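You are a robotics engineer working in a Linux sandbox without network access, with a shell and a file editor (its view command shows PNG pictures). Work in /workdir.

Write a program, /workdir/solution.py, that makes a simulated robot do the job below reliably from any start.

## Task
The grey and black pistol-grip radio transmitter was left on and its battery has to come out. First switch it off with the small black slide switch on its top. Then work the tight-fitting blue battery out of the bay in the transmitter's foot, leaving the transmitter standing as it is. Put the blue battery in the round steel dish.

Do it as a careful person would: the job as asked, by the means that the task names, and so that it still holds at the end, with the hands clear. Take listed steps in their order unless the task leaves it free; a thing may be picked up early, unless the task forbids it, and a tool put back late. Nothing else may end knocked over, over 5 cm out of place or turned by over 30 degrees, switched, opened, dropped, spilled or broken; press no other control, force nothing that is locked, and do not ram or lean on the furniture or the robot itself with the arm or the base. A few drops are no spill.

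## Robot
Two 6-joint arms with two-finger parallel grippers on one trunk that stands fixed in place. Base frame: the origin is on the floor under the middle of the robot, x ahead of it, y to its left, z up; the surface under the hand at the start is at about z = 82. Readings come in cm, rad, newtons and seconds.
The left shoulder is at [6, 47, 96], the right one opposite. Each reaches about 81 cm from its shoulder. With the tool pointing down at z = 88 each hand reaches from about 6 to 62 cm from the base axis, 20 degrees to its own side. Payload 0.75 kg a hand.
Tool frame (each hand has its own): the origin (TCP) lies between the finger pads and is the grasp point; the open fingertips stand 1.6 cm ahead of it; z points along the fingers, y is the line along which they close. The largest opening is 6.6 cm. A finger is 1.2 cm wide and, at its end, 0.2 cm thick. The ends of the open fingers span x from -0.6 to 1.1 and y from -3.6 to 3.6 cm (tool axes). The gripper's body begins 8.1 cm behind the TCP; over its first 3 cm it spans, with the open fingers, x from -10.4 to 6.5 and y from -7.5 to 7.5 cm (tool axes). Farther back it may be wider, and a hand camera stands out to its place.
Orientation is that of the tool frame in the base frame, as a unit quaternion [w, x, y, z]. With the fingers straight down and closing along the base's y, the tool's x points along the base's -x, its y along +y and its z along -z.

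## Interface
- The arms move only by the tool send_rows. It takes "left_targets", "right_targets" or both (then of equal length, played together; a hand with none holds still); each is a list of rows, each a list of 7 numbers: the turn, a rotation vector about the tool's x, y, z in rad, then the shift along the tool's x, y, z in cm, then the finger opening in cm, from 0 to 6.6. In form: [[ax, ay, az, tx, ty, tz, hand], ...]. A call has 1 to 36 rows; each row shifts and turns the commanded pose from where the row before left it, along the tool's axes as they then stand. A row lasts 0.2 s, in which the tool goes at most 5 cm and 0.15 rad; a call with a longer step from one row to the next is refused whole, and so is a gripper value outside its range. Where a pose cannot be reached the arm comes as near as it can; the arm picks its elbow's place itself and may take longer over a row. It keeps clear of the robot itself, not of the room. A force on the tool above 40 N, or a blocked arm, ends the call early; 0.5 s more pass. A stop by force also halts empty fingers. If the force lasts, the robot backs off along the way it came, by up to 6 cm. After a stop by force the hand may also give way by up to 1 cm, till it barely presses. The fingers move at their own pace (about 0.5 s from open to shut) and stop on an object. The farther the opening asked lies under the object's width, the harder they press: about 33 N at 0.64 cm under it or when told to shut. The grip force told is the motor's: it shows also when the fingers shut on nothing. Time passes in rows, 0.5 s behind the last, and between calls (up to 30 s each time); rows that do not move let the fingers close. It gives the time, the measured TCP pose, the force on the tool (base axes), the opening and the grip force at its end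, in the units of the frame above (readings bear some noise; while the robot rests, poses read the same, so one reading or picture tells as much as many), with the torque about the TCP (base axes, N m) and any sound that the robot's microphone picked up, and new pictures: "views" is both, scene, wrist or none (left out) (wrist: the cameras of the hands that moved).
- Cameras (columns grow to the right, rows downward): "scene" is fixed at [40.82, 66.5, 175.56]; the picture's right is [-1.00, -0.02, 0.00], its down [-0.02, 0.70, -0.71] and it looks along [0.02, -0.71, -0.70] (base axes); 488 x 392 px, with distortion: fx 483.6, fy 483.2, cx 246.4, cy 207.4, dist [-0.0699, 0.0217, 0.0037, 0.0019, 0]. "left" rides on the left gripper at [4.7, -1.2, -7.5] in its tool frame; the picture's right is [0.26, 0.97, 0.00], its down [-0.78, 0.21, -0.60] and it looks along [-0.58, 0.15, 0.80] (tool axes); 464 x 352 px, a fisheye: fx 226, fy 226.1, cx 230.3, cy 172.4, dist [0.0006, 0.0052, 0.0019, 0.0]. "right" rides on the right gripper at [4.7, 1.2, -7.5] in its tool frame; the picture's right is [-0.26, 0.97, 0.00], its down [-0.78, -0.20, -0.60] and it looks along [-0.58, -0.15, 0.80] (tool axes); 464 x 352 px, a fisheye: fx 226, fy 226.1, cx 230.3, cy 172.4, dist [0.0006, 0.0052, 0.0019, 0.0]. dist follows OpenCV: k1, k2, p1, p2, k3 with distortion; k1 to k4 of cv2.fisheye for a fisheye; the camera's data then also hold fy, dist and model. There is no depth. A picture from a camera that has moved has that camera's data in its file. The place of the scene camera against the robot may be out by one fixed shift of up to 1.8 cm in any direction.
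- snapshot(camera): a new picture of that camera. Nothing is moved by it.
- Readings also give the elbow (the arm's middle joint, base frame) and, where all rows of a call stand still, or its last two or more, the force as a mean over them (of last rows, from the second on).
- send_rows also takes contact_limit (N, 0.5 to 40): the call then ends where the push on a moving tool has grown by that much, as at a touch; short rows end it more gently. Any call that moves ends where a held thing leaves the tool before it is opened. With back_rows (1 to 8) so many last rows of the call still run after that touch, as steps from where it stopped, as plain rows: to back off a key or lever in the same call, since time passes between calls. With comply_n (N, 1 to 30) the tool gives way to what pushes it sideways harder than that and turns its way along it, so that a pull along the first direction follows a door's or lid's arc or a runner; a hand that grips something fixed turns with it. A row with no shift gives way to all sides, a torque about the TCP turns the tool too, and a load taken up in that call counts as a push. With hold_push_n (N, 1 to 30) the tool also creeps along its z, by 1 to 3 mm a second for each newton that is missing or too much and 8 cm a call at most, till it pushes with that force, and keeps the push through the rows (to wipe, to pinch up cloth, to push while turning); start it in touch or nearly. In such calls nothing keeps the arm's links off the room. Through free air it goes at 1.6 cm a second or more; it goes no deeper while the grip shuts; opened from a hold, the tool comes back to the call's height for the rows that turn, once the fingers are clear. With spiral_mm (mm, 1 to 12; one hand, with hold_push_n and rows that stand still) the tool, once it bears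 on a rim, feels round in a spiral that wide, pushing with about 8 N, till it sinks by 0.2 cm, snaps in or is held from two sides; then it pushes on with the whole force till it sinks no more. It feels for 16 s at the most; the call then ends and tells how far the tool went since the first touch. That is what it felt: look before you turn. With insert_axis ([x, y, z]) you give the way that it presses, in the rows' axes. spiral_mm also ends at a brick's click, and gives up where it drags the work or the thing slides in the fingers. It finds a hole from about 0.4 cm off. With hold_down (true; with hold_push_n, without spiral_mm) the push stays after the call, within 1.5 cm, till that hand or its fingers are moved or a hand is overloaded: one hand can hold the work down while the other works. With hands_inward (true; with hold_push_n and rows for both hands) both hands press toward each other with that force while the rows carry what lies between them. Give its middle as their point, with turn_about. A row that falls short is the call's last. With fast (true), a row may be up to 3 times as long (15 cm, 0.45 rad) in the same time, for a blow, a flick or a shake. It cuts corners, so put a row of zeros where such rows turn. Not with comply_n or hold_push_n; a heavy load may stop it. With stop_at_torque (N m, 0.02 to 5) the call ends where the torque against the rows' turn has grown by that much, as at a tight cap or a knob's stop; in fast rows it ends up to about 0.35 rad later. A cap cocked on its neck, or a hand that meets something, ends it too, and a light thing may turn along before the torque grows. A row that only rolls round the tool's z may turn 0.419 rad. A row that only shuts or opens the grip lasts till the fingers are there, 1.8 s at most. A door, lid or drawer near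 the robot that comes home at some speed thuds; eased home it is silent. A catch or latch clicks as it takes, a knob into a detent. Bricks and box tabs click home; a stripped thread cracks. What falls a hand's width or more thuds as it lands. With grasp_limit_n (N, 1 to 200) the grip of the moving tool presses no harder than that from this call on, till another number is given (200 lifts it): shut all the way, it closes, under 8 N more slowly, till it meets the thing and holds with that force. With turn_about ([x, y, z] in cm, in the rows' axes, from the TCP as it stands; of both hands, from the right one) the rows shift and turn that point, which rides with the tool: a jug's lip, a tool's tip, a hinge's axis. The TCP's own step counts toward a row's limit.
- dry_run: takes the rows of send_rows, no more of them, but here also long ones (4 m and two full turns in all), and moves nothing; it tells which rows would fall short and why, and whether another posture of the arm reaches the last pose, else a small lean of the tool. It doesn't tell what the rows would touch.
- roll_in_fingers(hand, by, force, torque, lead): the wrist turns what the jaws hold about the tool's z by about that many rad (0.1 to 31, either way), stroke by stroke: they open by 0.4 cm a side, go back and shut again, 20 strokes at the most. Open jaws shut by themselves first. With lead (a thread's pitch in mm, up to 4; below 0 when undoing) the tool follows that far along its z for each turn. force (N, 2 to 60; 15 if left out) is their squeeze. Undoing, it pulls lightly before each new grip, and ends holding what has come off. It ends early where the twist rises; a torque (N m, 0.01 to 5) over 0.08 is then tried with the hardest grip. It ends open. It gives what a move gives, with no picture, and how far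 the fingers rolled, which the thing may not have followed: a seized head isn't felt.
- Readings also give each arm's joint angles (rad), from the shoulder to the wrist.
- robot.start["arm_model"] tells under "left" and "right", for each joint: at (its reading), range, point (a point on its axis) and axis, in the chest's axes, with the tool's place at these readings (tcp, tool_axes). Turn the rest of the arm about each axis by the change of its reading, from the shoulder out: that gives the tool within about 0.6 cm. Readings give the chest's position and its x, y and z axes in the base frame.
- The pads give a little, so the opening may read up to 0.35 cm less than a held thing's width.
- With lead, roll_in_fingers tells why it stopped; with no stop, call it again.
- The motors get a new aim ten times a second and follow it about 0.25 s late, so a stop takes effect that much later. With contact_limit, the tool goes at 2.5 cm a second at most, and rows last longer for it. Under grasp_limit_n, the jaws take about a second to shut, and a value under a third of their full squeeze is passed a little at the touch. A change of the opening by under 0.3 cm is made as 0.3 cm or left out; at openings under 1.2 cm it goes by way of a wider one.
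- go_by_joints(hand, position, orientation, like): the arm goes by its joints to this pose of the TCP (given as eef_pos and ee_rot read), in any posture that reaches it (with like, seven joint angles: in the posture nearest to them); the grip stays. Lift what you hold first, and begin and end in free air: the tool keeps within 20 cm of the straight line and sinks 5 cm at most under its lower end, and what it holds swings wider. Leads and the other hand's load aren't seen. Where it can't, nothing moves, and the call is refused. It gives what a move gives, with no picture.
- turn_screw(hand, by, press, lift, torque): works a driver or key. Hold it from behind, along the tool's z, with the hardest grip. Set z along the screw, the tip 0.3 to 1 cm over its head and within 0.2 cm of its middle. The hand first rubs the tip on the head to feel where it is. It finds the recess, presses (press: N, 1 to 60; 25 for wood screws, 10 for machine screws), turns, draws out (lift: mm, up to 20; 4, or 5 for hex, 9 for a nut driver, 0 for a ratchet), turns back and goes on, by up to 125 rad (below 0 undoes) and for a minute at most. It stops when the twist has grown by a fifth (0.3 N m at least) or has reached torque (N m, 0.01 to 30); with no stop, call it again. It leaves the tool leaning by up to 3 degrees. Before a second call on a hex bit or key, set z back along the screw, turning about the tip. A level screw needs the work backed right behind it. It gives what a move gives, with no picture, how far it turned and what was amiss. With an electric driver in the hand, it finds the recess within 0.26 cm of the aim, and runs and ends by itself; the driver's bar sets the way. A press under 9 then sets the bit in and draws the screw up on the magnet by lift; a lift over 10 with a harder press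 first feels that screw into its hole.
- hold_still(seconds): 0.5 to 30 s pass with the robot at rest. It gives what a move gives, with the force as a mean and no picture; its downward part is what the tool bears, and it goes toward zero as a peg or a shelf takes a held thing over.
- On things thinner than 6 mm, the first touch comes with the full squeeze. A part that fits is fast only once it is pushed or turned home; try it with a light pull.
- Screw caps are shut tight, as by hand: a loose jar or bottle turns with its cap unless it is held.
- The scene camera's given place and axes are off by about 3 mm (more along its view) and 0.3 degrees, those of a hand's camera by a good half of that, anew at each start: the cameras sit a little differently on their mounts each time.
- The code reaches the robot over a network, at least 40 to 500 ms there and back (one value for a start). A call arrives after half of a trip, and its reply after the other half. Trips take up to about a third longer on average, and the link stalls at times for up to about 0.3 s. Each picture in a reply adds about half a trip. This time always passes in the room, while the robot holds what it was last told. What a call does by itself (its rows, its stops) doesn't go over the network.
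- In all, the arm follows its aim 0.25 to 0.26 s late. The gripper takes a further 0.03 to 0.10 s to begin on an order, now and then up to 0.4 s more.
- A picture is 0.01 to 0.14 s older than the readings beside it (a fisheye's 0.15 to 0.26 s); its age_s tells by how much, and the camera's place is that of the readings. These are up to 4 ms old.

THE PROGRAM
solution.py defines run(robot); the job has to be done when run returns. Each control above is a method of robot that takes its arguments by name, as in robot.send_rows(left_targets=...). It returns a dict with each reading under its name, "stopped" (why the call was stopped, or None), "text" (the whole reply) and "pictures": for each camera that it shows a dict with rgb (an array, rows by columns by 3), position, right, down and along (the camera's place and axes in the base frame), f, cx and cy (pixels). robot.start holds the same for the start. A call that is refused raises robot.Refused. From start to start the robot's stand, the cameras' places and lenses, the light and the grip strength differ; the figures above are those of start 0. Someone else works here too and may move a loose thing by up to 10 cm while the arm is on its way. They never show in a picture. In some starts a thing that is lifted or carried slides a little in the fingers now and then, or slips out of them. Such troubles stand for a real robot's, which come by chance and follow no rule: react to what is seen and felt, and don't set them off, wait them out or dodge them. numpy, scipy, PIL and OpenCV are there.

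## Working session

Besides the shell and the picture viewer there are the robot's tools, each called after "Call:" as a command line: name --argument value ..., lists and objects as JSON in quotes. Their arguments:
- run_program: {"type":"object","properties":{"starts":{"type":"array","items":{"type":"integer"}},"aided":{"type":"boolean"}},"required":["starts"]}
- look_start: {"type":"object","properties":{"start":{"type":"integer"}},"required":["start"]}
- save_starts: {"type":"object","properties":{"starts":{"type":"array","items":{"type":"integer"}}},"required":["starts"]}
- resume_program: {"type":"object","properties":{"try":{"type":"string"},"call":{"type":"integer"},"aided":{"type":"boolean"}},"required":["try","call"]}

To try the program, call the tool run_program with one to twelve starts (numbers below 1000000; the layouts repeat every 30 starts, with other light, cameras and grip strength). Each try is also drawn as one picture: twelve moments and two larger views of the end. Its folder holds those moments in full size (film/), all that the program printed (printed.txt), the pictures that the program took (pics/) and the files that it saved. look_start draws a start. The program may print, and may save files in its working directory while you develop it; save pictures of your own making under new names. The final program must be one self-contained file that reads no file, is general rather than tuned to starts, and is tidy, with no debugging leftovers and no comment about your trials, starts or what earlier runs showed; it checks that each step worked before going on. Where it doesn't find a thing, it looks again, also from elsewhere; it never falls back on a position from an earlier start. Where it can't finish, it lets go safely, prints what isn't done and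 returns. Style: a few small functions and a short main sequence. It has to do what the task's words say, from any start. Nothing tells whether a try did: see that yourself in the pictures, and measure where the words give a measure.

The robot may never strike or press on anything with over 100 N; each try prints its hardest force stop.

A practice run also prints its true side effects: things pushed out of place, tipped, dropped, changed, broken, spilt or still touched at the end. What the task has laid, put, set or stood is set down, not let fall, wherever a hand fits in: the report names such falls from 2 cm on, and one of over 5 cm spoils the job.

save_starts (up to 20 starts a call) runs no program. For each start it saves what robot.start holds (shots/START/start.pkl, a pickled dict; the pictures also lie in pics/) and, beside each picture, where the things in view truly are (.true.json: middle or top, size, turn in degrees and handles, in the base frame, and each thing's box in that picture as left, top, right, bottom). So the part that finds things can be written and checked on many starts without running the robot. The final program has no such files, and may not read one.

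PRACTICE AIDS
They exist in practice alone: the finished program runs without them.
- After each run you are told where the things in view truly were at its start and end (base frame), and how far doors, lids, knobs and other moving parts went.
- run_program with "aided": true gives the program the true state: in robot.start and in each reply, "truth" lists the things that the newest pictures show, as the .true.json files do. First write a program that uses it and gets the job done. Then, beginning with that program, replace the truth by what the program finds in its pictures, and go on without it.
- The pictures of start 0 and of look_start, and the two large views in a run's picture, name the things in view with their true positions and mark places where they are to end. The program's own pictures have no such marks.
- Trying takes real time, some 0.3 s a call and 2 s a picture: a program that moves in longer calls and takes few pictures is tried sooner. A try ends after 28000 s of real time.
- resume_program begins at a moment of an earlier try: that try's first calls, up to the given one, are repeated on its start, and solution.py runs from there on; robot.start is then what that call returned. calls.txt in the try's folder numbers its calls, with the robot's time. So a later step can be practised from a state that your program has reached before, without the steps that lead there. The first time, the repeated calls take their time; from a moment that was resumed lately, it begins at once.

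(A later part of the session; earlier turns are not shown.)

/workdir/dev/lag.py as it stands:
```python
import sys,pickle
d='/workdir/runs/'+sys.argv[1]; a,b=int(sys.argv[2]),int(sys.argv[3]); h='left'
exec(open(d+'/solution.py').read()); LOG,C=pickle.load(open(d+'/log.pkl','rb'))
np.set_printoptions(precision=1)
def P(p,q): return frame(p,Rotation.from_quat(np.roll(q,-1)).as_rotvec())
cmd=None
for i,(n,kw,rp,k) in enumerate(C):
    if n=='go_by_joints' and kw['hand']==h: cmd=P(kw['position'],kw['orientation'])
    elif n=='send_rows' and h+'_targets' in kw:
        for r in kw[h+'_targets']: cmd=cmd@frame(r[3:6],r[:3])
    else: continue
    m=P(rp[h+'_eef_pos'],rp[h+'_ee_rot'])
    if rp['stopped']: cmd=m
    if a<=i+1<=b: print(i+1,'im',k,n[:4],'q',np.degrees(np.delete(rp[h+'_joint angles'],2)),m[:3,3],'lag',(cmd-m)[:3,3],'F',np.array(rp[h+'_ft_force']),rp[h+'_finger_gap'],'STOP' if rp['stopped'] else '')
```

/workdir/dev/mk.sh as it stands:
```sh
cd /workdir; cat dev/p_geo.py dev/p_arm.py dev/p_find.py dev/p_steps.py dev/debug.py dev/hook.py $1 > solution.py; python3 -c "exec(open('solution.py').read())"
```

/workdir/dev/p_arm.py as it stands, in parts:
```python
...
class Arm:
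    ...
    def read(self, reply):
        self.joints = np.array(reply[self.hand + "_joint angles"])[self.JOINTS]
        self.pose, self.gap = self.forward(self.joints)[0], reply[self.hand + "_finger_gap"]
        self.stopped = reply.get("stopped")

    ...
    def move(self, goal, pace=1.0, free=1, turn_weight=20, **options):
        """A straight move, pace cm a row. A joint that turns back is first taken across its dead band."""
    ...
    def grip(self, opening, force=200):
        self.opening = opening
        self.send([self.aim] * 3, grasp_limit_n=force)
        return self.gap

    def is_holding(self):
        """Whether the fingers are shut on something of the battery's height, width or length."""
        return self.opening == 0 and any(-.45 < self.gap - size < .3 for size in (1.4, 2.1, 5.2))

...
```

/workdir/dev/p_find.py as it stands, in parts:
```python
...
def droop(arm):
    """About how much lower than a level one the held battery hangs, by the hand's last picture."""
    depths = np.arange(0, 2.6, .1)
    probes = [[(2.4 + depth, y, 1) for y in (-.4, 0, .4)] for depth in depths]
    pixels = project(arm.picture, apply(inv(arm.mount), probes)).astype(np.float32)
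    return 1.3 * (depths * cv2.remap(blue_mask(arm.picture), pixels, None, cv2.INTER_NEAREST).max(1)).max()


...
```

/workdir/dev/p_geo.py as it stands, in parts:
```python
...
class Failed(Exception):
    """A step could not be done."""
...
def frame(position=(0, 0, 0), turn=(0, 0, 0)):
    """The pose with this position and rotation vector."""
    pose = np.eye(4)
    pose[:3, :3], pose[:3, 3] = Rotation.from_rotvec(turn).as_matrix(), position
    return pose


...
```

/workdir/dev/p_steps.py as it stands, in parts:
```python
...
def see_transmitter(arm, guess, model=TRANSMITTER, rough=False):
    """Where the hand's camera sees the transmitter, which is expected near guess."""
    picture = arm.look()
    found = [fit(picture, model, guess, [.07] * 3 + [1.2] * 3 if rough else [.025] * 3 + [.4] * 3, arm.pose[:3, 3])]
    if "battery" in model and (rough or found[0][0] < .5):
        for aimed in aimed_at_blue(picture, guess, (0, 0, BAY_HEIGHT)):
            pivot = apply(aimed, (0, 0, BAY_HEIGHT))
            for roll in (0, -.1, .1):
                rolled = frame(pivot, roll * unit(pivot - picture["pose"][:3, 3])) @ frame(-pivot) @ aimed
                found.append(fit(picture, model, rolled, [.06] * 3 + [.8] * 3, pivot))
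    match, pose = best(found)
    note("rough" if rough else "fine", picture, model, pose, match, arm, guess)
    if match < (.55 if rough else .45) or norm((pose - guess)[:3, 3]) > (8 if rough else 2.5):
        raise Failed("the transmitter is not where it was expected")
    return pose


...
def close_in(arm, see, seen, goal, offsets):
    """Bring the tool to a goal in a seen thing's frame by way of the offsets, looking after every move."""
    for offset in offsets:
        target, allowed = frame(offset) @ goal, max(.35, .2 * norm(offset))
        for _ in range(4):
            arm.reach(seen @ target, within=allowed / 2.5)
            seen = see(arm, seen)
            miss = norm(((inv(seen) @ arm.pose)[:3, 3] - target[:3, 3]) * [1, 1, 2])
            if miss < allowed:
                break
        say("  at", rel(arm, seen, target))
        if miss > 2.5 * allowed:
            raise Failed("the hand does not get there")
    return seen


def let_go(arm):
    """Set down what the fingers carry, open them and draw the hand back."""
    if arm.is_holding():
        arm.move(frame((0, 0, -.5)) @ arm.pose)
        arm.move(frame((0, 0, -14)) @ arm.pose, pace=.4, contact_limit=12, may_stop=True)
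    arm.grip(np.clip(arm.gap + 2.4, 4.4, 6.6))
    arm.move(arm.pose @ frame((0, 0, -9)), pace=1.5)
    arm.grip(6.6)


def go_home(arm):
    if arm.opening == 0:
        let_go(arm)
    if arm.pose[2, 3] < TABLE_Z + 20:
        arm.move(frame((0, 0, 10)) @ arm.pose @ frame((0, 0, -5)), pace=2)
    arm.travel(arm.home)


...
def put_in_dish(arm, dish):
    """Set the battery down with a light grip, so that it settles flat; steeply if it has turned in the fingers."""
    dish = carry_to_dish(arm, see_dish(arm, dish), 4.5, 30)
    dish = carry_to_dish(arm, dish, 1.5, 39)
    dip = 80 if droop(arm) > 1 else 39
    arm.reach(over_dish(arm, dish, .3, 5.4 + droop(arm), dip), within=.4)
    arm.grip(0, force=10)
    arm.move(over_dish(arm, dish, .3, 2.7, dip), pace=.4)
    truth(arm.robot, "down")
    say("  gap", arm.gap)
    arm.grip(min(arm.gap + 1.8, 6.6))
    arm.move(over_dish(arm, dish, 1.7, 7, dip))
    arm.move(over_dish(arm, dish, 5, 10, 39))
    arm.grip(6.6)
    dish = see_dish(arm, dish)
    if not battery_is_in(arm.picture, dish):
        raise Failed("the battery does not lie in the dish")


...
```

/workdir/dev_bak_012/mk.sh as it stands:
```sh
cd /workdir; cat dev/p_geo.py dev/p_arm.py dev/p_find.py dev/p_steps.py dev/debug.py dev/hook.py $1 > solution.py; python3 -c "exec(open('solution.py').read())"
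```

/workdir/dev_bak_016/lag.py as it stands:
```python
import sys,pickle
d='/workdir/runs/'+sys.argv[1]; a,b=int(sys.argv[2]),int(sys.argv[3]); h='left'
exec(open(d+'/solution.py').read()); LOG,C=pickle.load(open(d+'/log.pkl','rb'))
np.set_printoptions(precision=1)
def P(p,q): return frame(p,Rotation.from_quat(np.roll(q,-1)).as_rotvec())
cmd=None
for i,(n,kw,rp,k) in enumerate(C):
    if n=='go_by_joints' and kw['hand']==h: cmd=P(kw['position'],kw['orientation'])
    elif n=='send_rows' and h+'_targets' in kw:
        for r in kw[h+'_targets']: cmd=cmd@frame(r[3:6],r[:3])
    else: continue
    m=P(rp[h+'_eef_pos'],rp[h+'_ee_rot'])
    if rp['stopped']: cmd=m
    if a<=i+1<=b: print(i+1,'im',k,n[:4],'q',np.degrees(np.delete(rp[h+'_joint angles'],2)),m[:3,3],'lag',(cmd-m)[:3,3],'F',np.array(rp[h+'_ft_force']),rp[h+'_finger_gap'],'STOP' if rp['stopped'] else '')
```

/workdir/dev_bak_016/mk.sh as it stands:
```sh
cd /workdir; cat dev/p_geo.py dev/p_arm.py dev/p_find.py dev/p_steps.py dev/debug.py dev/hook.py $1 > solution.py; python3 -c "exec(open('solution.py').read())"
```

Call:
run_program --starts '[0,1,2,3,4,5]' --aided true

```text
start 0: the program ran to its end; ended at 351 s after 222 calls; force stops 0; side effects: none; picture: runs/022_start0/film.png
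truly, at the start (base frame, cm): transmitter switch middle [52.7, -5.0, 101.8], slid to 1.2 (shut 0.0, open 1.2); radio transmitter middle [54.9, -5.0, 95.1], turned 0.0 degrees; transmitter battery middle [52.1, -5.0, 85.3], turned 0.0 degrees; steel parts dish middle [52.0, 13.0, 83.2], turned -90.0 degrees; lid middle [67.0, 42.0, 98.3], turned -90.0 degrees; front foam wheel middle [61.6, -42.7, 85.0], turned -57.0 degrees; front left steering knuckle middle [62.4, -42.2, 85.0], turned to -0.0 degrees (shut -18.0, open 18.0)
truly, at the end (base frame, cm): transmitter switch middle [51.3, -5.1, 101.8], slid to 0.0 (shut 0.0, open 1.2); radio transmitter middle [54.8, -5.0, 95.1], turned 1.0 degrees; transmitter battery middle [51.8, 13.1, 83.1], turned -4.0 degrees; steel parts dish middle [52.0, 13.0, 83.2], turned -90.0 degrees; lid middle [67.0, 42.0, 98.3], turned -90.0 degrees; front foam wheel middle [61.6, -42.7, 85.0], turned -57.0 degrees; front left steering knuckle middle [62.4, -42.2, 85.0], turned to -0.0 degrees (shut -18.0, open 18.0)
truly, parts that move: transmitter switch slides from 0 (shut) to 12 (open) mm: 12 at the start, -0 to 12 on the way, 0 at the end; front left steering knuckle turns from -18 (shut) to 18 (open) degrees: -0 at the start, -0 to -0 on the way, -0 at the end; transmitter steering wheel turns from -35 (shut) to 35 (open) degrees: -0 at the start, -0 to -0 on the way, -0 at the end; front left suspension arm turns from 0 (shut) to 4 (open) degrees: -0 at the start, -0 to -0 on the way, -0 at the end; front belt pulley turns from 0 (shut) to 360 (open) degrees: 1.4 at the start, 1.4 to 1.4 on the way, 1.4 at the end; front right suspension arm turns from 0 (shut) to 4 (open) degrees: -0 at the start, -0 to -0 on the way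, -0 at the end; tank lid turns from 0 (shut) to 85 (open) degrees: -0 at the start, -0 to -0 on the way, -0 at the end; transmitter brake trigger turns from 0 (shut) to 22 (open) degrees: -0 at the start, -0 to -0 on the way, -0 at the end
  STOP 94 send_rows stopped in row 1 (left hand): the held thing left the tool; the commanded pose is now the measured one
move_battery: a move was stopped (stopped in row 1 (left hand): the held thing left the tool; the commanded pose is now the measured one)
  STOP 123 send_rows stopped in row 8 (left hand): the force on the tool changed by as much as was asked; the commanded pose now lies on the row's line, as far along as the tool got
  STOP 159 send_rows stopped in row 6 (left hand): the held thing left the tool; the commanded pose is now the measured one
move_battery: a move was stopped (stopped in row 6 (left hand): the held thing left the tool; the commanded pose is now the measured one)
calls 222 time [351.0]

start 1: the program ran to its end; ended at 177 s after 122 calls; force stops 0; side effects: none; picture: runs/022_start1/film.png
truly, at the start (base frame, cm): transmitter switch middle [47.7, 0.0, 101.8], slid to 1.2 (shut 0.0, open 1.2); radio transmitter middle [49.9, 0.0, 95.1], turned 0.0 degrees; transmitter battery middle [47.1, 0.0, 85.3], turned 0.0 degrees; steel parts dish middle [47.0, 18.0, 83.2], turned -90.0 degrees; lid middle [62.0, 47.0, 98.3], turned -90.0 degrees; front foam wheel middle [56.6, -37.7, 85.0], turned -57.0 degrees; fuel bottle middle [62.0, 47.0, 90.4], turned -90.0 degrees; front left steering knuckle middle [57.4, -37.2, 85.0], turned to -0.0 degrees (shut -18.0, open 18.0); exhaust coupler middle [60.5, -43.5, 83.3], turned -90.0 degrees
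truly, at the end (base frame, cm): transmitter switch middle [46.7, 0.1, 101.8], slid to 0.0 (shut 0.0, open 1.2); radio transmitter middle [50.1, 0.1, 95.1], turned 0.0 degrees; transmitter battery middle [47.1, 17.9, 83.1], turned -5.0 degrees; steel parts dish middle [47.0, 18.0, 83.2], turned -90.0 degrees; lid middle [62.0, 47.0, 98.3], turned -90.0 degrees; front foam wheel middle [56.6, -37.7, 85.0], turned -57.0 degrees; fuel bottle middle [62.0, 47.0, 90.4], turned -90.0 degrees; front left steering knuckle middle [57.4, -37.2, 85.0], turned to -0.0 degrees (shut -18.0, open 18.0); exhaust coupler middle [60.5, -43.5, 83.3], turned -90.0 degrees; front left suspension arm middle [60.2, -36.1, 84.1], turned to -0.0 degrees (shut 0.0, open 4.0); front belt pulley middle [62.1, -41.3, 84.2], turned to 1.4 degrees (shut 0.0, open 360.0); exhaust coupler middle [61.7, -45.0, 83.3], turned -90.0 degrees
truly, parts that move: transmitter switch slides from 0 (shut) to 12 (open) mm: 12 at the start, -0 to 12 on the way, 0 at the end; front left steering knuckle turns from -18 (shut) to 18 (open) degrees: -0 at the start, -0 to -0 on the way, -0 at the end; transmitter steering wheel turns from -35 (shut) to 35 (open) degrees: -0 at the start, -0 to -0 on the way, -0 at the end; transmitter brake trigger turns from 0 (shut) to 22 (open) degrees: -0 at the start, -0 to -0 on the way, -0 at the end; front left suspension arm turns from 0 (shut) to 4 (open) degrees: -0 at the start, -0 to -0 on the way, -0 at the end; front belt pulley turns from 0 (shut) to 360 (open) degrees: 1.4 at the start, 1.4 to 1.4 on the way, 1.4 at the end; front right suspension arm turns from 0 (shut) to 4 (open) degrees: -0 at the start, -0 to -0 on the way, -0 at the end; front right steering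 knuckle turns from -18 (shut) to 18 (open) degrees: -0 at the start, -0 to -0 on the way, -0 at the end
calls 122 time [177.3]

start 2: the program ran to its end; ended at 254 s after 155 calls; force stops 0; side effects: none; picture: runs/022_start2/film.png
truly, at the start (base frame, cm): transmitter switch middle [47.7, -5.0, 101.8], slid to 1.2 (shut 0.0, open 1.2); radio transmitter middle [49.9, -5.0, 95.1], turned 0.0 degrees; transmitter battery middle [47.1, -5.0, 85.3], turned 0.0 degrees; steel parts dish middle [47.0, 13.0, 83.2], turned -90.0 degrees; lid middle [62.0, 42.0, 98.3], turned -90.0 degrees; front foam wheel middle [56.6, -42.7, 85.0], turned -57.0 degrees; front left steering knuckle middle [57.4, -42.2, 85.0], turned to -0.0 degrees (shut -18.0, open 18.0); fuel bottle middle [62.0, 42.0, 90.4], turned -90.0 degrees; front left suspension arm middle [60.2, -41.1, 84.1], turned to -0.0 degrees (shut 0.0, open 4.0); exhaust coupler middle [60.5, -48.5, 83.3], turned -90.0 degrees; front belt pulley middle [62.1, -46.3, 84.2], turned to 1.4 degrees (shut 0.0, open 360.0)
truly, at the end (base frame, cm): transmitter switch middle [46.4, -5.2, 101.8], slid to 0.0 (shut 0.0, open 1.2); radio transmitter middle [49.8, -5.1, 95.1], turned 1.0 degrees; transmitter battery middle [45.9, 13.9, 83.1], turned -8.0 degrees; steel parts dish middle [47.0, 13.0, 83.2], turned -90.0 degrees; lid middle [62.0, 42.0, 98.3], turned -90.0 degrees; front foam wheel middle [56.6, -42.7, 85.0], turned -57.0 degrees; front left steering knuckle middle [57.4, -42.2, 85.0], turned to -0.0 degrees (shut -18.0, open 18.0); fuel bottle middle [62.0, 42.0, 90.4], turned -90.0 degrees; front left suspension arm middle [60.2, -41.1, 84.1], turned to -0.0 degrees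 (shut 0.0, open 4.0); exhaust coupler middle [60.5, -48.5, 83.3], turned -90.0 degrees; front left tie rod middle [62.0, -43.2, 84.9], turned to 0.0 degrees (shut -20.0, open 20.0); front belt pulley middle [62.1, -46.3, 84.2], turned to 1.4 degrees (shut 0.0, open 360.0); exhaust coupler middle [61.7, -50.0, 83.3], turned -90.0 degrees
truly, parts that move: transmitter switch slides from 0 (shut) to 12 (open) mm: 12 at the start, -0 to 12 on the way, 0 at the end; front left steering knuckle turns from -18 (shut) to 18 (open) degrees: -0 at the start, -0 to -0 on the way, -0 at the end; front left suspension arm turns from 0 (shut) to 4 (open) degrees: -0 at the start, -0 to -0 on the way, -0 at the end; front belt pulley turns from 0 (shut) to 360 (open) degrees: 1.4 at the start, 1.4 to 1.4 on the way, 1.4 at the end; transmitter steering wheel turns from -35 (shut) to 35 (open) degrees: -0 at the start, -0 to -0 on the way, 0 at the end; transmitter brake trigger turns from 0 (shut) to 22 (open) degrees: -0 at the start, -0 to -0 on the way, -0 at the end; front right suspension arm turns from 0 (shut) to 4 (open) degrees: -0 at the start, -0 to -0 on the way, -0 at the end; front right steering knuckle turns from -18 (shut) to 18 (open) degrees: -0 at the start, -0 to -0 on the way, -0 at the end
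calls 155 time [253.9]

start 3: the program ran to its end; ended at 203 s after 151 calls; force stops 0; side effects: none; picture: runs/022_start3/film.png
truly, at the start (base frame, cm): transmitter switch middle [52.7, -5.0, 101.8], slid to 1.2 (shut 0.0, open 1.2); radio transmitter middle [54.9, -5.0, 95.1], turned 0.0 degrees; transmitter battery middle [52.1, -5.0, 85.3], turned 0.0 degrees; steel parts dish middle [52.0, 13.0, 83.2], turned -90.0 degrees; lid middle [67.0, 42.0, 98.3], turned -90.0 degrees; front foam wheel middle [61.6, -42.7, 85.0], turned -57.0 degrees
truly, at the end (base frame, cm): transmitter switch middle [51.6, -5.2, 101.8], slid to 0.0 (shut 0.0, open 1.2); radio transmitter middle [55.0, -5.2, 95.1], turned 1.0 degrees; transmitter battery middle [53.0, 13.3, 85.0], turned 42.0 degrees; steel parts dish middle [52.0, 13.0, 83.2], turned -90.0 degrees; lid middle [67.0, 42.0, 98.3], turned -90.0 degrees; front foam wheel middle [61.6, -42.7, 85.0], turned -57.0 degrees; front left steering knuckle middle [62.4, -42.2, 85.0], turned to -0.0 degrees (shut -18.0, open 18.0)
truly, parts that move: transmitter switch slides from 0 (shut) to 12 (open) mm: 12 at the start, -0 to 12 on the way, 0 at the end; transmitter steering wheel turns from -35 (shut) to 35 (open) degrees: -0 at the start, -0 to -0 on the way, -0 at the end; front left steering knuckle turns from -18 (shut) to 18 (open) degrees: -0 at the start, -0 to -0 on the way, -0 at the end; front left suspension arm turns from 0 (shut) to 4 (open) degrees: -0 at the start, -0 to -0 on the way, -0 at the end; transmitter brake trigger turns from 0 (shut) to 22 (open) degrees: -0 at the start, -0 to -0 on the way, -0 at the end; front belt pulley turns from 0 (shut) to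 360 (open) degrees: 1.4 at the start, 1.4 to 1.4 on the way, 1.4 at the end; front right suspension arm turns from 0 (shut) to 4 (open) degrees: -0 at the start, -0 to -0 on the way, -0 at the end; tank lid turns from 0 (shut) to 85 (open) degrees: -0 at the start, -0 to -0 on the way, -0 at the end
calls 151 time [202.9]

start 4: the program ran to its end; ended at 175 s after 137 calls; force stops 0; side effects: none; picture: runs/022_start4/film.png
truly, at the start (base frame, cm): transmitter switch middle [47.7, 0.0, 101.8], slid to 1.2 (shut 0.0, open 1.2); radio transmitter middle [49.9, 0.0, 95.1], turned 0.0 degrees; transmitter battery middle [47.1, 0.0, 85.3], turned 0.0 degrees; steel parts dish middle [47.0, 18.0, 83.2], turned -90.0 degrees; lid middle [62.0, 47.0, 98.3], turned -90.0 degrees; front foam wheel middle [56.6, -37.7, 85.0], turned -57.0 degrees; fuel bottle middle [62.0, 47.0, 90.4], turned -90.0 degrees; exhaust coupler middle [60.5, -43.5, 83.3], turned -90.0 degrees
truly, at the end (base frame, cm): transmitter switch middle [46.6, 0.0, 101.8], slid to 0.0 (shut 0.0, open 1.2); radio transmitter middle [50.0, 0.0, 95.1], turned 1.0 degrees; transmitter battery middle [47.8, 18.0, 83.1], turned 1.0 degrees; steel parts dish middle [47.0, 18.0, 83.2], turned -90.0 degrees; lid middle [62.0, 47.0, 98.3], turned -90.0 degrees; front foam wheel middle [56.6, -37.7, 85.0], turned -57.0 degrees; fuel bottle middle [62.0, 47.0, 90.4], turned -90.0 degrees; exhaust coupler middle [60.5, -43.5, 83.3], turned -90.0 degrees; front left suspension arm middle [60.2, -36.1, 84.1], turned to -0.0 degrees (shut 0.0, open 4.0); front belt pulley middle [62.1, -41.3, 84.2], turned to 1.4 degrees (shut 0.0, open 360.0); exhaust coupler middle [61.7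, -45.0, 83.3], turned -90.0 degrees
truly, parts that move: transmitter switch slides from 0 (shut) to 12 (open) mm: 12 at the start, -0 to 12 on the way, 0 at the end; transmitter steering wheel turns from -35 (shut) to 35 (open) degrees: -0 at the start, -0 to -0 on the way, -0 at the end; front left suspension arm turns from 0 (shut) to 4 (open) degrees: -0 at the start, -0 to -0 on the way, -0 at the end; transmitter brake trigger turns from 0 (shut) to 22 (open) degrees: -0 at the start, -0 to -0 on the way, -0 at the end; front right suspension arm turns from 0 (shut) to 4 (open) degrees: -0 at the start, -0 to -0 on the way, -0 at the end; front belt pulley turns from 0 (shut) to 360 (open) degrees: 1.4 at the start, 1.4 to 1.4 on the way, 1.4 at the end; tank lid turns from 0 (shut) to 85 (open) degrees: -0 at the start, -0 to -0 on the way, -0 at the end; charger start key slides from 0 (shut) to 2 (open) mm: -0 at the start, -0 to -0 on the way, -0 at the end
calls 137 time [174.7]

start 5: the program ran to its end; ended at 215 s after 141 calls; force stops 0; side effects: none; picture: runs/022_start5/film.png
truly, at the start (base frame, cm): transmitter switch middle [47.7, -5.0, 101.8], slid to 1.2 (shut 0.0, open 1.2); radio transmitter middle [49.9, -5.0, 95.1], turned 0.0 degrees; transmitter battery middle [47.1, -5.0, 85.3], turned 0.0 degrees; steel parts dish middle [47.0, 13.0, 83.2], turned -90.0 degrees; lid middle [62.0, 42.0, 98.3], turned -90.0 degrees; front foam wheel middle [56.6, -42.7, 85.0], turned -57.0 degrees; front left steering knuckle middle [57.4, -42.2, 85.0], turned to -0.0 degrees (shut -18.0, open 18.0); fuel bottle middle [62.0, 42.0, 90.4], turned -90.0 degrees; front left suspension arm middle [60.2, -41.1, 84.1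], turned to -0.0 degrees (shut 0.0, open 4.0); exhaust coupler middle [60.5, -48.5, 83.3], turned -90.0 degrees
truly, at the end (base frame, cm): transmitter switch middle [46.5, -5.1, 101.8], slid to 0.0 (shut 0.0, open 1.2); radio transmitter middle [49.9, -5.0, 95.1], turned 1.0 degrees; transmitter battery middle [46.5, 13.4, 83.1], turned -8.0 degrees; steel parts dish middle [47.0, 13.0, 83.2], turned -90.0 degrees; lid middle [62.0, 42.0, 98.3], turned -90.0 degrees; front foam wheel middle [56.6, -42.7, 85.0], turned -57.0 degrees; front left steering knuckle middle [57.4, -42.2, 85.0], turned to -0.0 degrees (shut -18.0, open 18.0); fuel bottle middle [62.0, 42.0, 90.4], turned -90.0 degrees; front left suspension arm middle [60.2, -41.1, 84.1], turned to -0.0 degrees (shut 0.0, open 4.0); exhaust coupler middle [60.5, -48.5, 83.3], turned -90.0 degrees; front left tie rod middle [62.0, -43.2, 84.9], turned to 0.0 degrees (shut -20.0, open 20.0); front belt pulley middle [62.1, -46.3, 84.2], turned to 1.4 degrees (shut 0.0, open 360.0); exhaust coupler middle [61.7, -50.0, 83.3], turned -90.0 degrees
truly, parts that move: transmitter switch slides from 0 (shut) to 12 (open) mm: 12 at the start, -0 to 12 on the way, 0 at the end; front left steering knuckle turns from -18 (shut) to 18 (open) degrees: -0 at the start, -0 to -0 on the way, -0 at the end; front left suspension arm turns from 0 (shut) to 4 (open) degrees: -0 at the start, -0 to -0 on the way, -0 at the end; transmitter steering wheel turns from -35 (shut) to 35 (open) degrees: -0 at the start, -0 to -0 on the way, 0 at the end; transmitter brake trigger turns from 0 (shut) to 22 (open) degrees: -0 at the start, -0 to -0 on the way, -0 at the end; front belt pulley turns from 0 (shut) to 360 (open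) degrees: 1.4 at the start, 1.4 to 1.4 on the way, 1.4 at the end; front right suspension arm turns from 0 (shut) to 4 (open) degrees: -0 at the start, -0 to -0 on the way, -0 at the end; front right steering knuckle turns from -18 (shut) to 18 (open) degrees: -0 at the start, -0 to -0 on the way, -0 at the end
calls 141 time [214.4]
```

```bash
cd /workdir; for s in 0 1 2 3 4 5; do echo == $s; sed -n '/take gap/,$p' runs/022_start$s/detail.txt | grep -v "  at \|lift" | sed 's/switch.*attery/B/' | cut -c1-200; done; python3 dev/lag.py 022_start3 125 146
```

```text
== 0
  take gap 2.02
  T trouble  B[[47.3, -5.6, 84.5], -21.0, 45]
  drag gap 2.04
  T dragged  B[[43.2, -5.8, 82.7], 0.0, 0]
32:f0.67 33:b0.63   grasp [ -1. 140.   0.] 4.4 4.1 [ 66.  62.  38. -40.  66.  77.]
  T pick  B[[43.2, -5.8, 82.7], 0.0, 0]
  pick gap 1.96
  T trouble  B[[42.6, -6.2, 82.7], -2.0, 0]
41:f0.67 42:r0.70/2.3 43:f0.67 44:b0.63   grasp [ -2. 140.  -0.] 4.4 4.7 [ 67.  61.  41. -40.  65.  77.]
  T pick  B[[42.6, -6.2, 82.7], -2.0, 0]
  pick gap 1.96
51:d0.87/2.3   droop 0.5
52:d0.73/0.3   droop 0.5
53:d0.83/0.4   T down  B[[51.9, 13.1, 83.5], -4.0, 10]
  gap 2.02
55:d0.86/0.2
== 1
  take gap 1.98
21:f0.76/0.6   T staged  B[[32.2, 24.3, 82.7], -33.0, 1]
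  T upright  B[[40.8, 7.0, 87.8], 1.0, 78]
24:d0.88/1.1   droop 1.2
25:d0.87/0.3   droop 1.2
26:d0.86/0.4   droop 1.2
27:d0.83/0.1   T down  B[[47.2, 17.9, 83.9], -5.0, 19]
  gap 2.05
29:d0.85/0.1
== 2
  take gap 1.97
26:f0.79/0.4   T staged  B[[32.3, 25.3, 84.0], -30.0, 32]
  T upright  B[[39.9, 1.3, 87.9], 0.0, 64]
29:d0.80/0.9   droop 1.6
30:d0.81/1.1   droop 1.6
31:d0.76/0.4   droop 1.4
32:d0.76/0.1   droop 1.4
33:d0.74/0.5   T down  B[[46.0, 13.8, 83.2], -8.0, 1]
  gap 2.02
35:d0.81/0.2
== 3
  take gap 2.09
26:f0.72/0.6   T staged  B[[31.5, 23.8, 82.7], -24.0, 0]
  T upright  B[[45.5, 1.9, 88.4], 175.0, 93]
29:d0.79/0.9   droop 0.9
30:d0.79/0.6   droop 0.9
31:d0.75/0.7   droop 0.8
32:d0.70/0.7   T down  B[[53.2, 13.3, 85.0], 3.0, 85]
  gap 2.01
34:d0.73/0.3
== 4
  take gap 1.98
24:f0.82/0.5   T staged  B[[32.4, 24.7, 83.4], -26.0, 16]
  T upright  B[[40.7, 6.9, 88.2], 0.0, 55]
27:d0.81/1.3   droop 1.0
28:d0.83/1.2   droop 1.0
29:d0.76/0.7   droop 0.8
30:d0.72/0.3   T down  B[[47.8, 18.0, 84.5], 0.0, 38]
  gap 2.04
32:d0.78/0.3
== 5
  take gap 1.97
23:f0.72/0.4   T staged  B[[32.1, 24.8, 83.3], -31.0, 14]
  T upright  B[[39.9, 1.6, 87.5], 1.0, 68]
26:d0.89/1.0   droop 1.6
27:d0.85/0.5   droop 1.6
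28:d0.87/0.3   droop 1.4
29:d0.85/0.1   droop 1.4
30:d0.86/0.3   T down  B[[46.6, 13.4, 83.6], -8.0, 12]
  gap 2.04
32:d0.88/0.1
125 im 30 send q [ 59.8  34.1  91.6 -82.6  53.  109.2] [47.2  7.7 91.4] lag [ 0.2 -0.   2.8] F [  8.  -15.   -7.1] 1.98 
128 im 31 send q [ 54.6  29.  101.5 -89.1  47.7 115.5] [48.6 12.7 91. ] lag [ 0.3 -0.1  2.5] F [ 10.4 -16.6  -8.4] 1.98 
131 im 32 send q [ 49.9  30.6  93.3 -73.7  42.2  97.5] [51.6 12.8 90.7] lag [ 0.4 -0.3  0.7] F [-12.9  13.6   1.7] 1.98 
132 im 32 send q [ 49.4  30.7  92.9 -71.7  40.8  95.3] [51.7 12.7 90.3] lag [ 0.4 -0.2  0.7] F [-12.5  12.6   1.6] 1.98 
135 im 33 send q [ 48.2  33.6  91.9 -74.2  40.8  98. ] [52.8 13.4 88.7] lag [ 0.5 -0.2  0.9] F [-11.1  12.8   3.7] 1.98 
136 im 33 send q [ 48.2  33.6  91.8 -74.2  40.8  98. ] [52.9 13.4 88.7] lag [ 0.4 -0.2  0.9] F [-12.   10.2   2.9] 2.01 
137 im 33 send q [ 47.9  36.1  92.3 -80.5  39.3 104.7] [53.4 13.3 86.8] lag [-0.1  0.3 -1.1] F [-3.   0.9 12.5] 2.01 
139 im 34 send q [ 47.8  37.3  92.5 -80.3  39.2 105.2] [53.2 13.5 85.6] lag [0.1 0.  0.2] F [ 1.1 -2.5  4. ] 3.84 
140 im 34 send q [ 49.6  32.   94.1 -72.8  41.7  98.2] [51.3 13.4 88.7] lag [ 0.1 -0.3  2.6] F [ 13.2 -13.1  -7.6] 3.84 
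141 im 34 send q [ 53.3  25.1  98.5 -70.9  45.2  97.8] [48.  13.1 92.3] lag [-0.1 -0.1  2.3] F [ 12.7 -13.6  -5.8] 3.84 
142 im 34 send q [ 53.4  25.   98.8 -71.   45.2  97.8] [47.9 13.1 92.4] lag [ 0.  -0.1  2.3] F [ 7.8 -8.3 -6.2] 6.61 
145 im 35 send q [ 58.2  11.4  93.2 -57.   58.   78.4] [ 43.8  13.1 105.1] lag [-0.2  0.1  2.6] F [ 1.5  0.3 -8.8] 6.61 
146 im 35 go_b q [  0.2 -17.8  91.7  -0.2 108.7   0.1] [ 30.4  47.  114.8] lag [-0.4  0.1  1. ] F [ 1.9 -1.1 -9. ] 6.61 
```

```bash
cd /workdir; python3 - <<'E'
p='dev/p_steps.py'; s=open(p).read()
s=s.replace("dip = 80 if droop(arm) > 1 else 39","dip = 80 if droop(arm) > .6 else 39")
a=s.index("def let_go("); b=s.index("def go_home(")
s=s[:a]+'''def draw_back(arm, goal, pace=1.0):
    """Draw the hand back to a goal; at long reach the joints' friction alone may stop that on the way."""
    for _ in range(4):
        arm.move(goal, pace=pace, may_stop=True)
        if not arm.stopped:
            return
    raise Failed("the hand is held fast")


def let_go(arm):
    """Set down what the fingers carry, open them and draw the hand back."""
    if arm.is_holding():
        arm.move(frame((0, 0, -.5)) @ arm.pose, may_stop=True)
        arm.move(frame((0, 0, -14)) @ arm.pose, pace=.4, contact_limit=12, may_stop=True)
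    arm.grip(np.clip(arm.gap + 2.4, 4.4, 6.6))
    draw_back(arm, arm.pose @ frame((0, 0, -9)), pace=1.5)
    arm.grip(6.6)


'''+s[b:]
s=s.replace('''    for _ in range(4):
        arm.move(seen @ frame((-3.5, 0, 1.9)) @ grasp, may_stop=True)
        if not arm.stopped:
            break
''','''    draw_back(arm, seen @ frame((-3.5, 0, 1.9)) @ grasp)
''')
open(p,'w').write(s)
E
sh dev/mk.sh; cat runs/01[0-8]_*/detail.txt runs/02*/detail.txt | grep -o ":f0\.[0-9]*/[0-9.]*" | cut -c3- | awk -F/ '{print $1}' | sort | uniq -c | head -30; grep -l "not where it was expected" runs/0[12]*/printed.txt
```

```text
      1 0.00
      1 0.01
      1 0.05
      1 0.25
      2 0.29
      1 0.33
      1 0.35
      3 0.38
      2 0.41
      3 0.42
      3 0.45
      2 0.46
      5 0.47
      3 0.48
      3 0.49
      8 0.50
     13 0.51
     12 0.52
     17 0.53
     21 0.54
     24 0.55
     48 0.56
     58 0.57
     71 0.58
     82 0.59
     72 0.60
     76 0.61
     86 0.62
     84 0.63
     94 0.64
runs/014_start32/printed.txt
```

```bash
cd /workdir; grep -H -E ":f0\.([0-3][0-9]|4[0-9])/" runs/01[0-8]_*/detail.txt runs/02*/detail.txt | cut -c6-170
```

```text
012_start20/detail.txt:31:f0.49/0.1   at [ 0.09 -0.05 -0.01] [ 0. -0. -0.]
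012_start21/detail.txt:29:r0.43/1.5 30:f0.41/0.3   at [0.18 0.15 0.33] [-1.  4. -1.]
012_start21/detail.txt:31:f0.33/0.2   at [ 0.15 -0.12  0.  ] [-1.  5. -1.]
012_start21/detail.txt:32:f0.00/0.6   T trouble  switch[0.0] mitter[[50.0, 0.1, 95.1], 1.0, 0] attery[[46.7, 11.1, 82.7], -1.0, 0]
012_start24/detail.txt:44:f0.46/0.3   at [0.29 0.09 0.05] [ 1.  1. -3.]
013_start21/detail.txt:29:r0.43/1.5 30:f0.42/0.3   at [0.23 0.04 0.32] [-1.  3. -1.]
013_start21/detail.txt:31:f0.35/0.1   at [ 0.06  0.11 -0.15] [-1.  7. -1.]
013_start21/detail.txt:32:f0.01/0.7   T trouble  switch[0.0] mitter[[50.0, 0.1, 95.1], 0.0, 0] attery[[47.1, 11.1, 82.7], -1.0, 0]
013_start21/detail.txt:38:r0.43/1.5 39:f0.42/0.2   at [0.12 0.14 0.26] [-1.  3. -2.]
013_start21/detail.txt:40:f0.38/0.2   at [0.14 0.08 0.23] [-0.  4. -1.]
013_start21/detail.txt:41:f0.05/2.8   T trouble  switch[0.0] mitter[[50.0, 0.1, 95.1], 0.0, 0] attery[[47.1, 11.1, 82.7], -1.0, 0]
013_start21/detail.txt:47:r0.43/1.2 48:f0.42/0.4   at [-0.14  0.08  0.38] [-1.  3.  1.]
013_start21/detail.txt:49:f0.38/0.3   at [0.2  0.13 0.21] [-0.  4. -2.]
013_start21/detail.txt:50:f0.25/0.2   T trouble  switch[0.0] mitter[[50.0, 0.0, 95.1], 0.0, 0] attery[[47.1, 11.1, 82.7], -1.0, 0]
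013_start21/detail.txt:56:r0.43/1.2 57:f0.41/0.4   at [0.04 0.05 0.42] [-1.  2.  1.]
013_start21/detail.txt:58:f0.38/0.2   at [0.1  0.09 0.15] [-0.  4. -2.]
013_start21/detail.txt:59:f0.29/0.3   T trouble  switch[0.0] mitter[[50.0, 0.0, 95.1], 0.0, 0] attery[[47.1, 11.1, 82.7], -1.0, 0]
013_start30/detail.txt:28:r0.39/2.2 29:f0.45/0.7   at [-0.46 -0.23 -0.26] [-4. -4. -1.]
013_start30/detail.txt:38:r0.39/2.5 39:f0.45/1.3 40:f0.51/1.6 41:f0.53/1.3 42:f0.51/0.4   at [-1.07  2.04 -1.47] [ 3.  0. -1.]
013_start30/detail.txt:48:r0.37/2.2 49:f0.46/0.6   at [-0.73 -0.06  0.09] [-2. -4. -4.]
013_start30/detail.txt:56:r0.37/2.1 57:f0.45/0.7   at [-0.79 -0.02 -0.07] [-2. -4. -5.]
013_start33/detail.txt:59:r0.40/3.4 60:f0.47/0.7 61:f0.47/0.8   at [-0.38 -0.72 -0.25] [-3. -3.  2.]
013_start33/detail.txt:62:f0.47/0.9 63:f0.47/0.1   at [ 0.   -0.12  0.12] [-0.  0. -0.]
013_start33/detail.txt:64:f0.47/1.0 65:f0.29/3.6   T trouble  switch[-0.0] mitter[[55.0, -5.0, 95.1], 1.0, 0] attery[[52.3, 3.3, 82.7], 0.0, 0]
013_start33/detail.txt:71:r0.46/3.1 72:f0.48/0.9   at [ 0.   -0.74 -0.19] [-4. -4.  3.]
013_start33/detail.txt:73:f0.48/0.6 74:f0.48/0.1   at [ 0.06  0.02 -0.01] [-0.  1. -0.]
013_start33/detail.txt:75:f0.49/1.1 76:f0.49/0.4 77:f0.51/0.5 78:f0.51/0.7   at [-1.96  0.85  1.18] [ 2. -4. -0.]
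```

```bash
cd /workdir; sed -i 's/(.55 if rough else .45)/(.55 if rough else .42)/' dev/p_steps.py; sh dev/mk.sh
```

```text
(no output)
```

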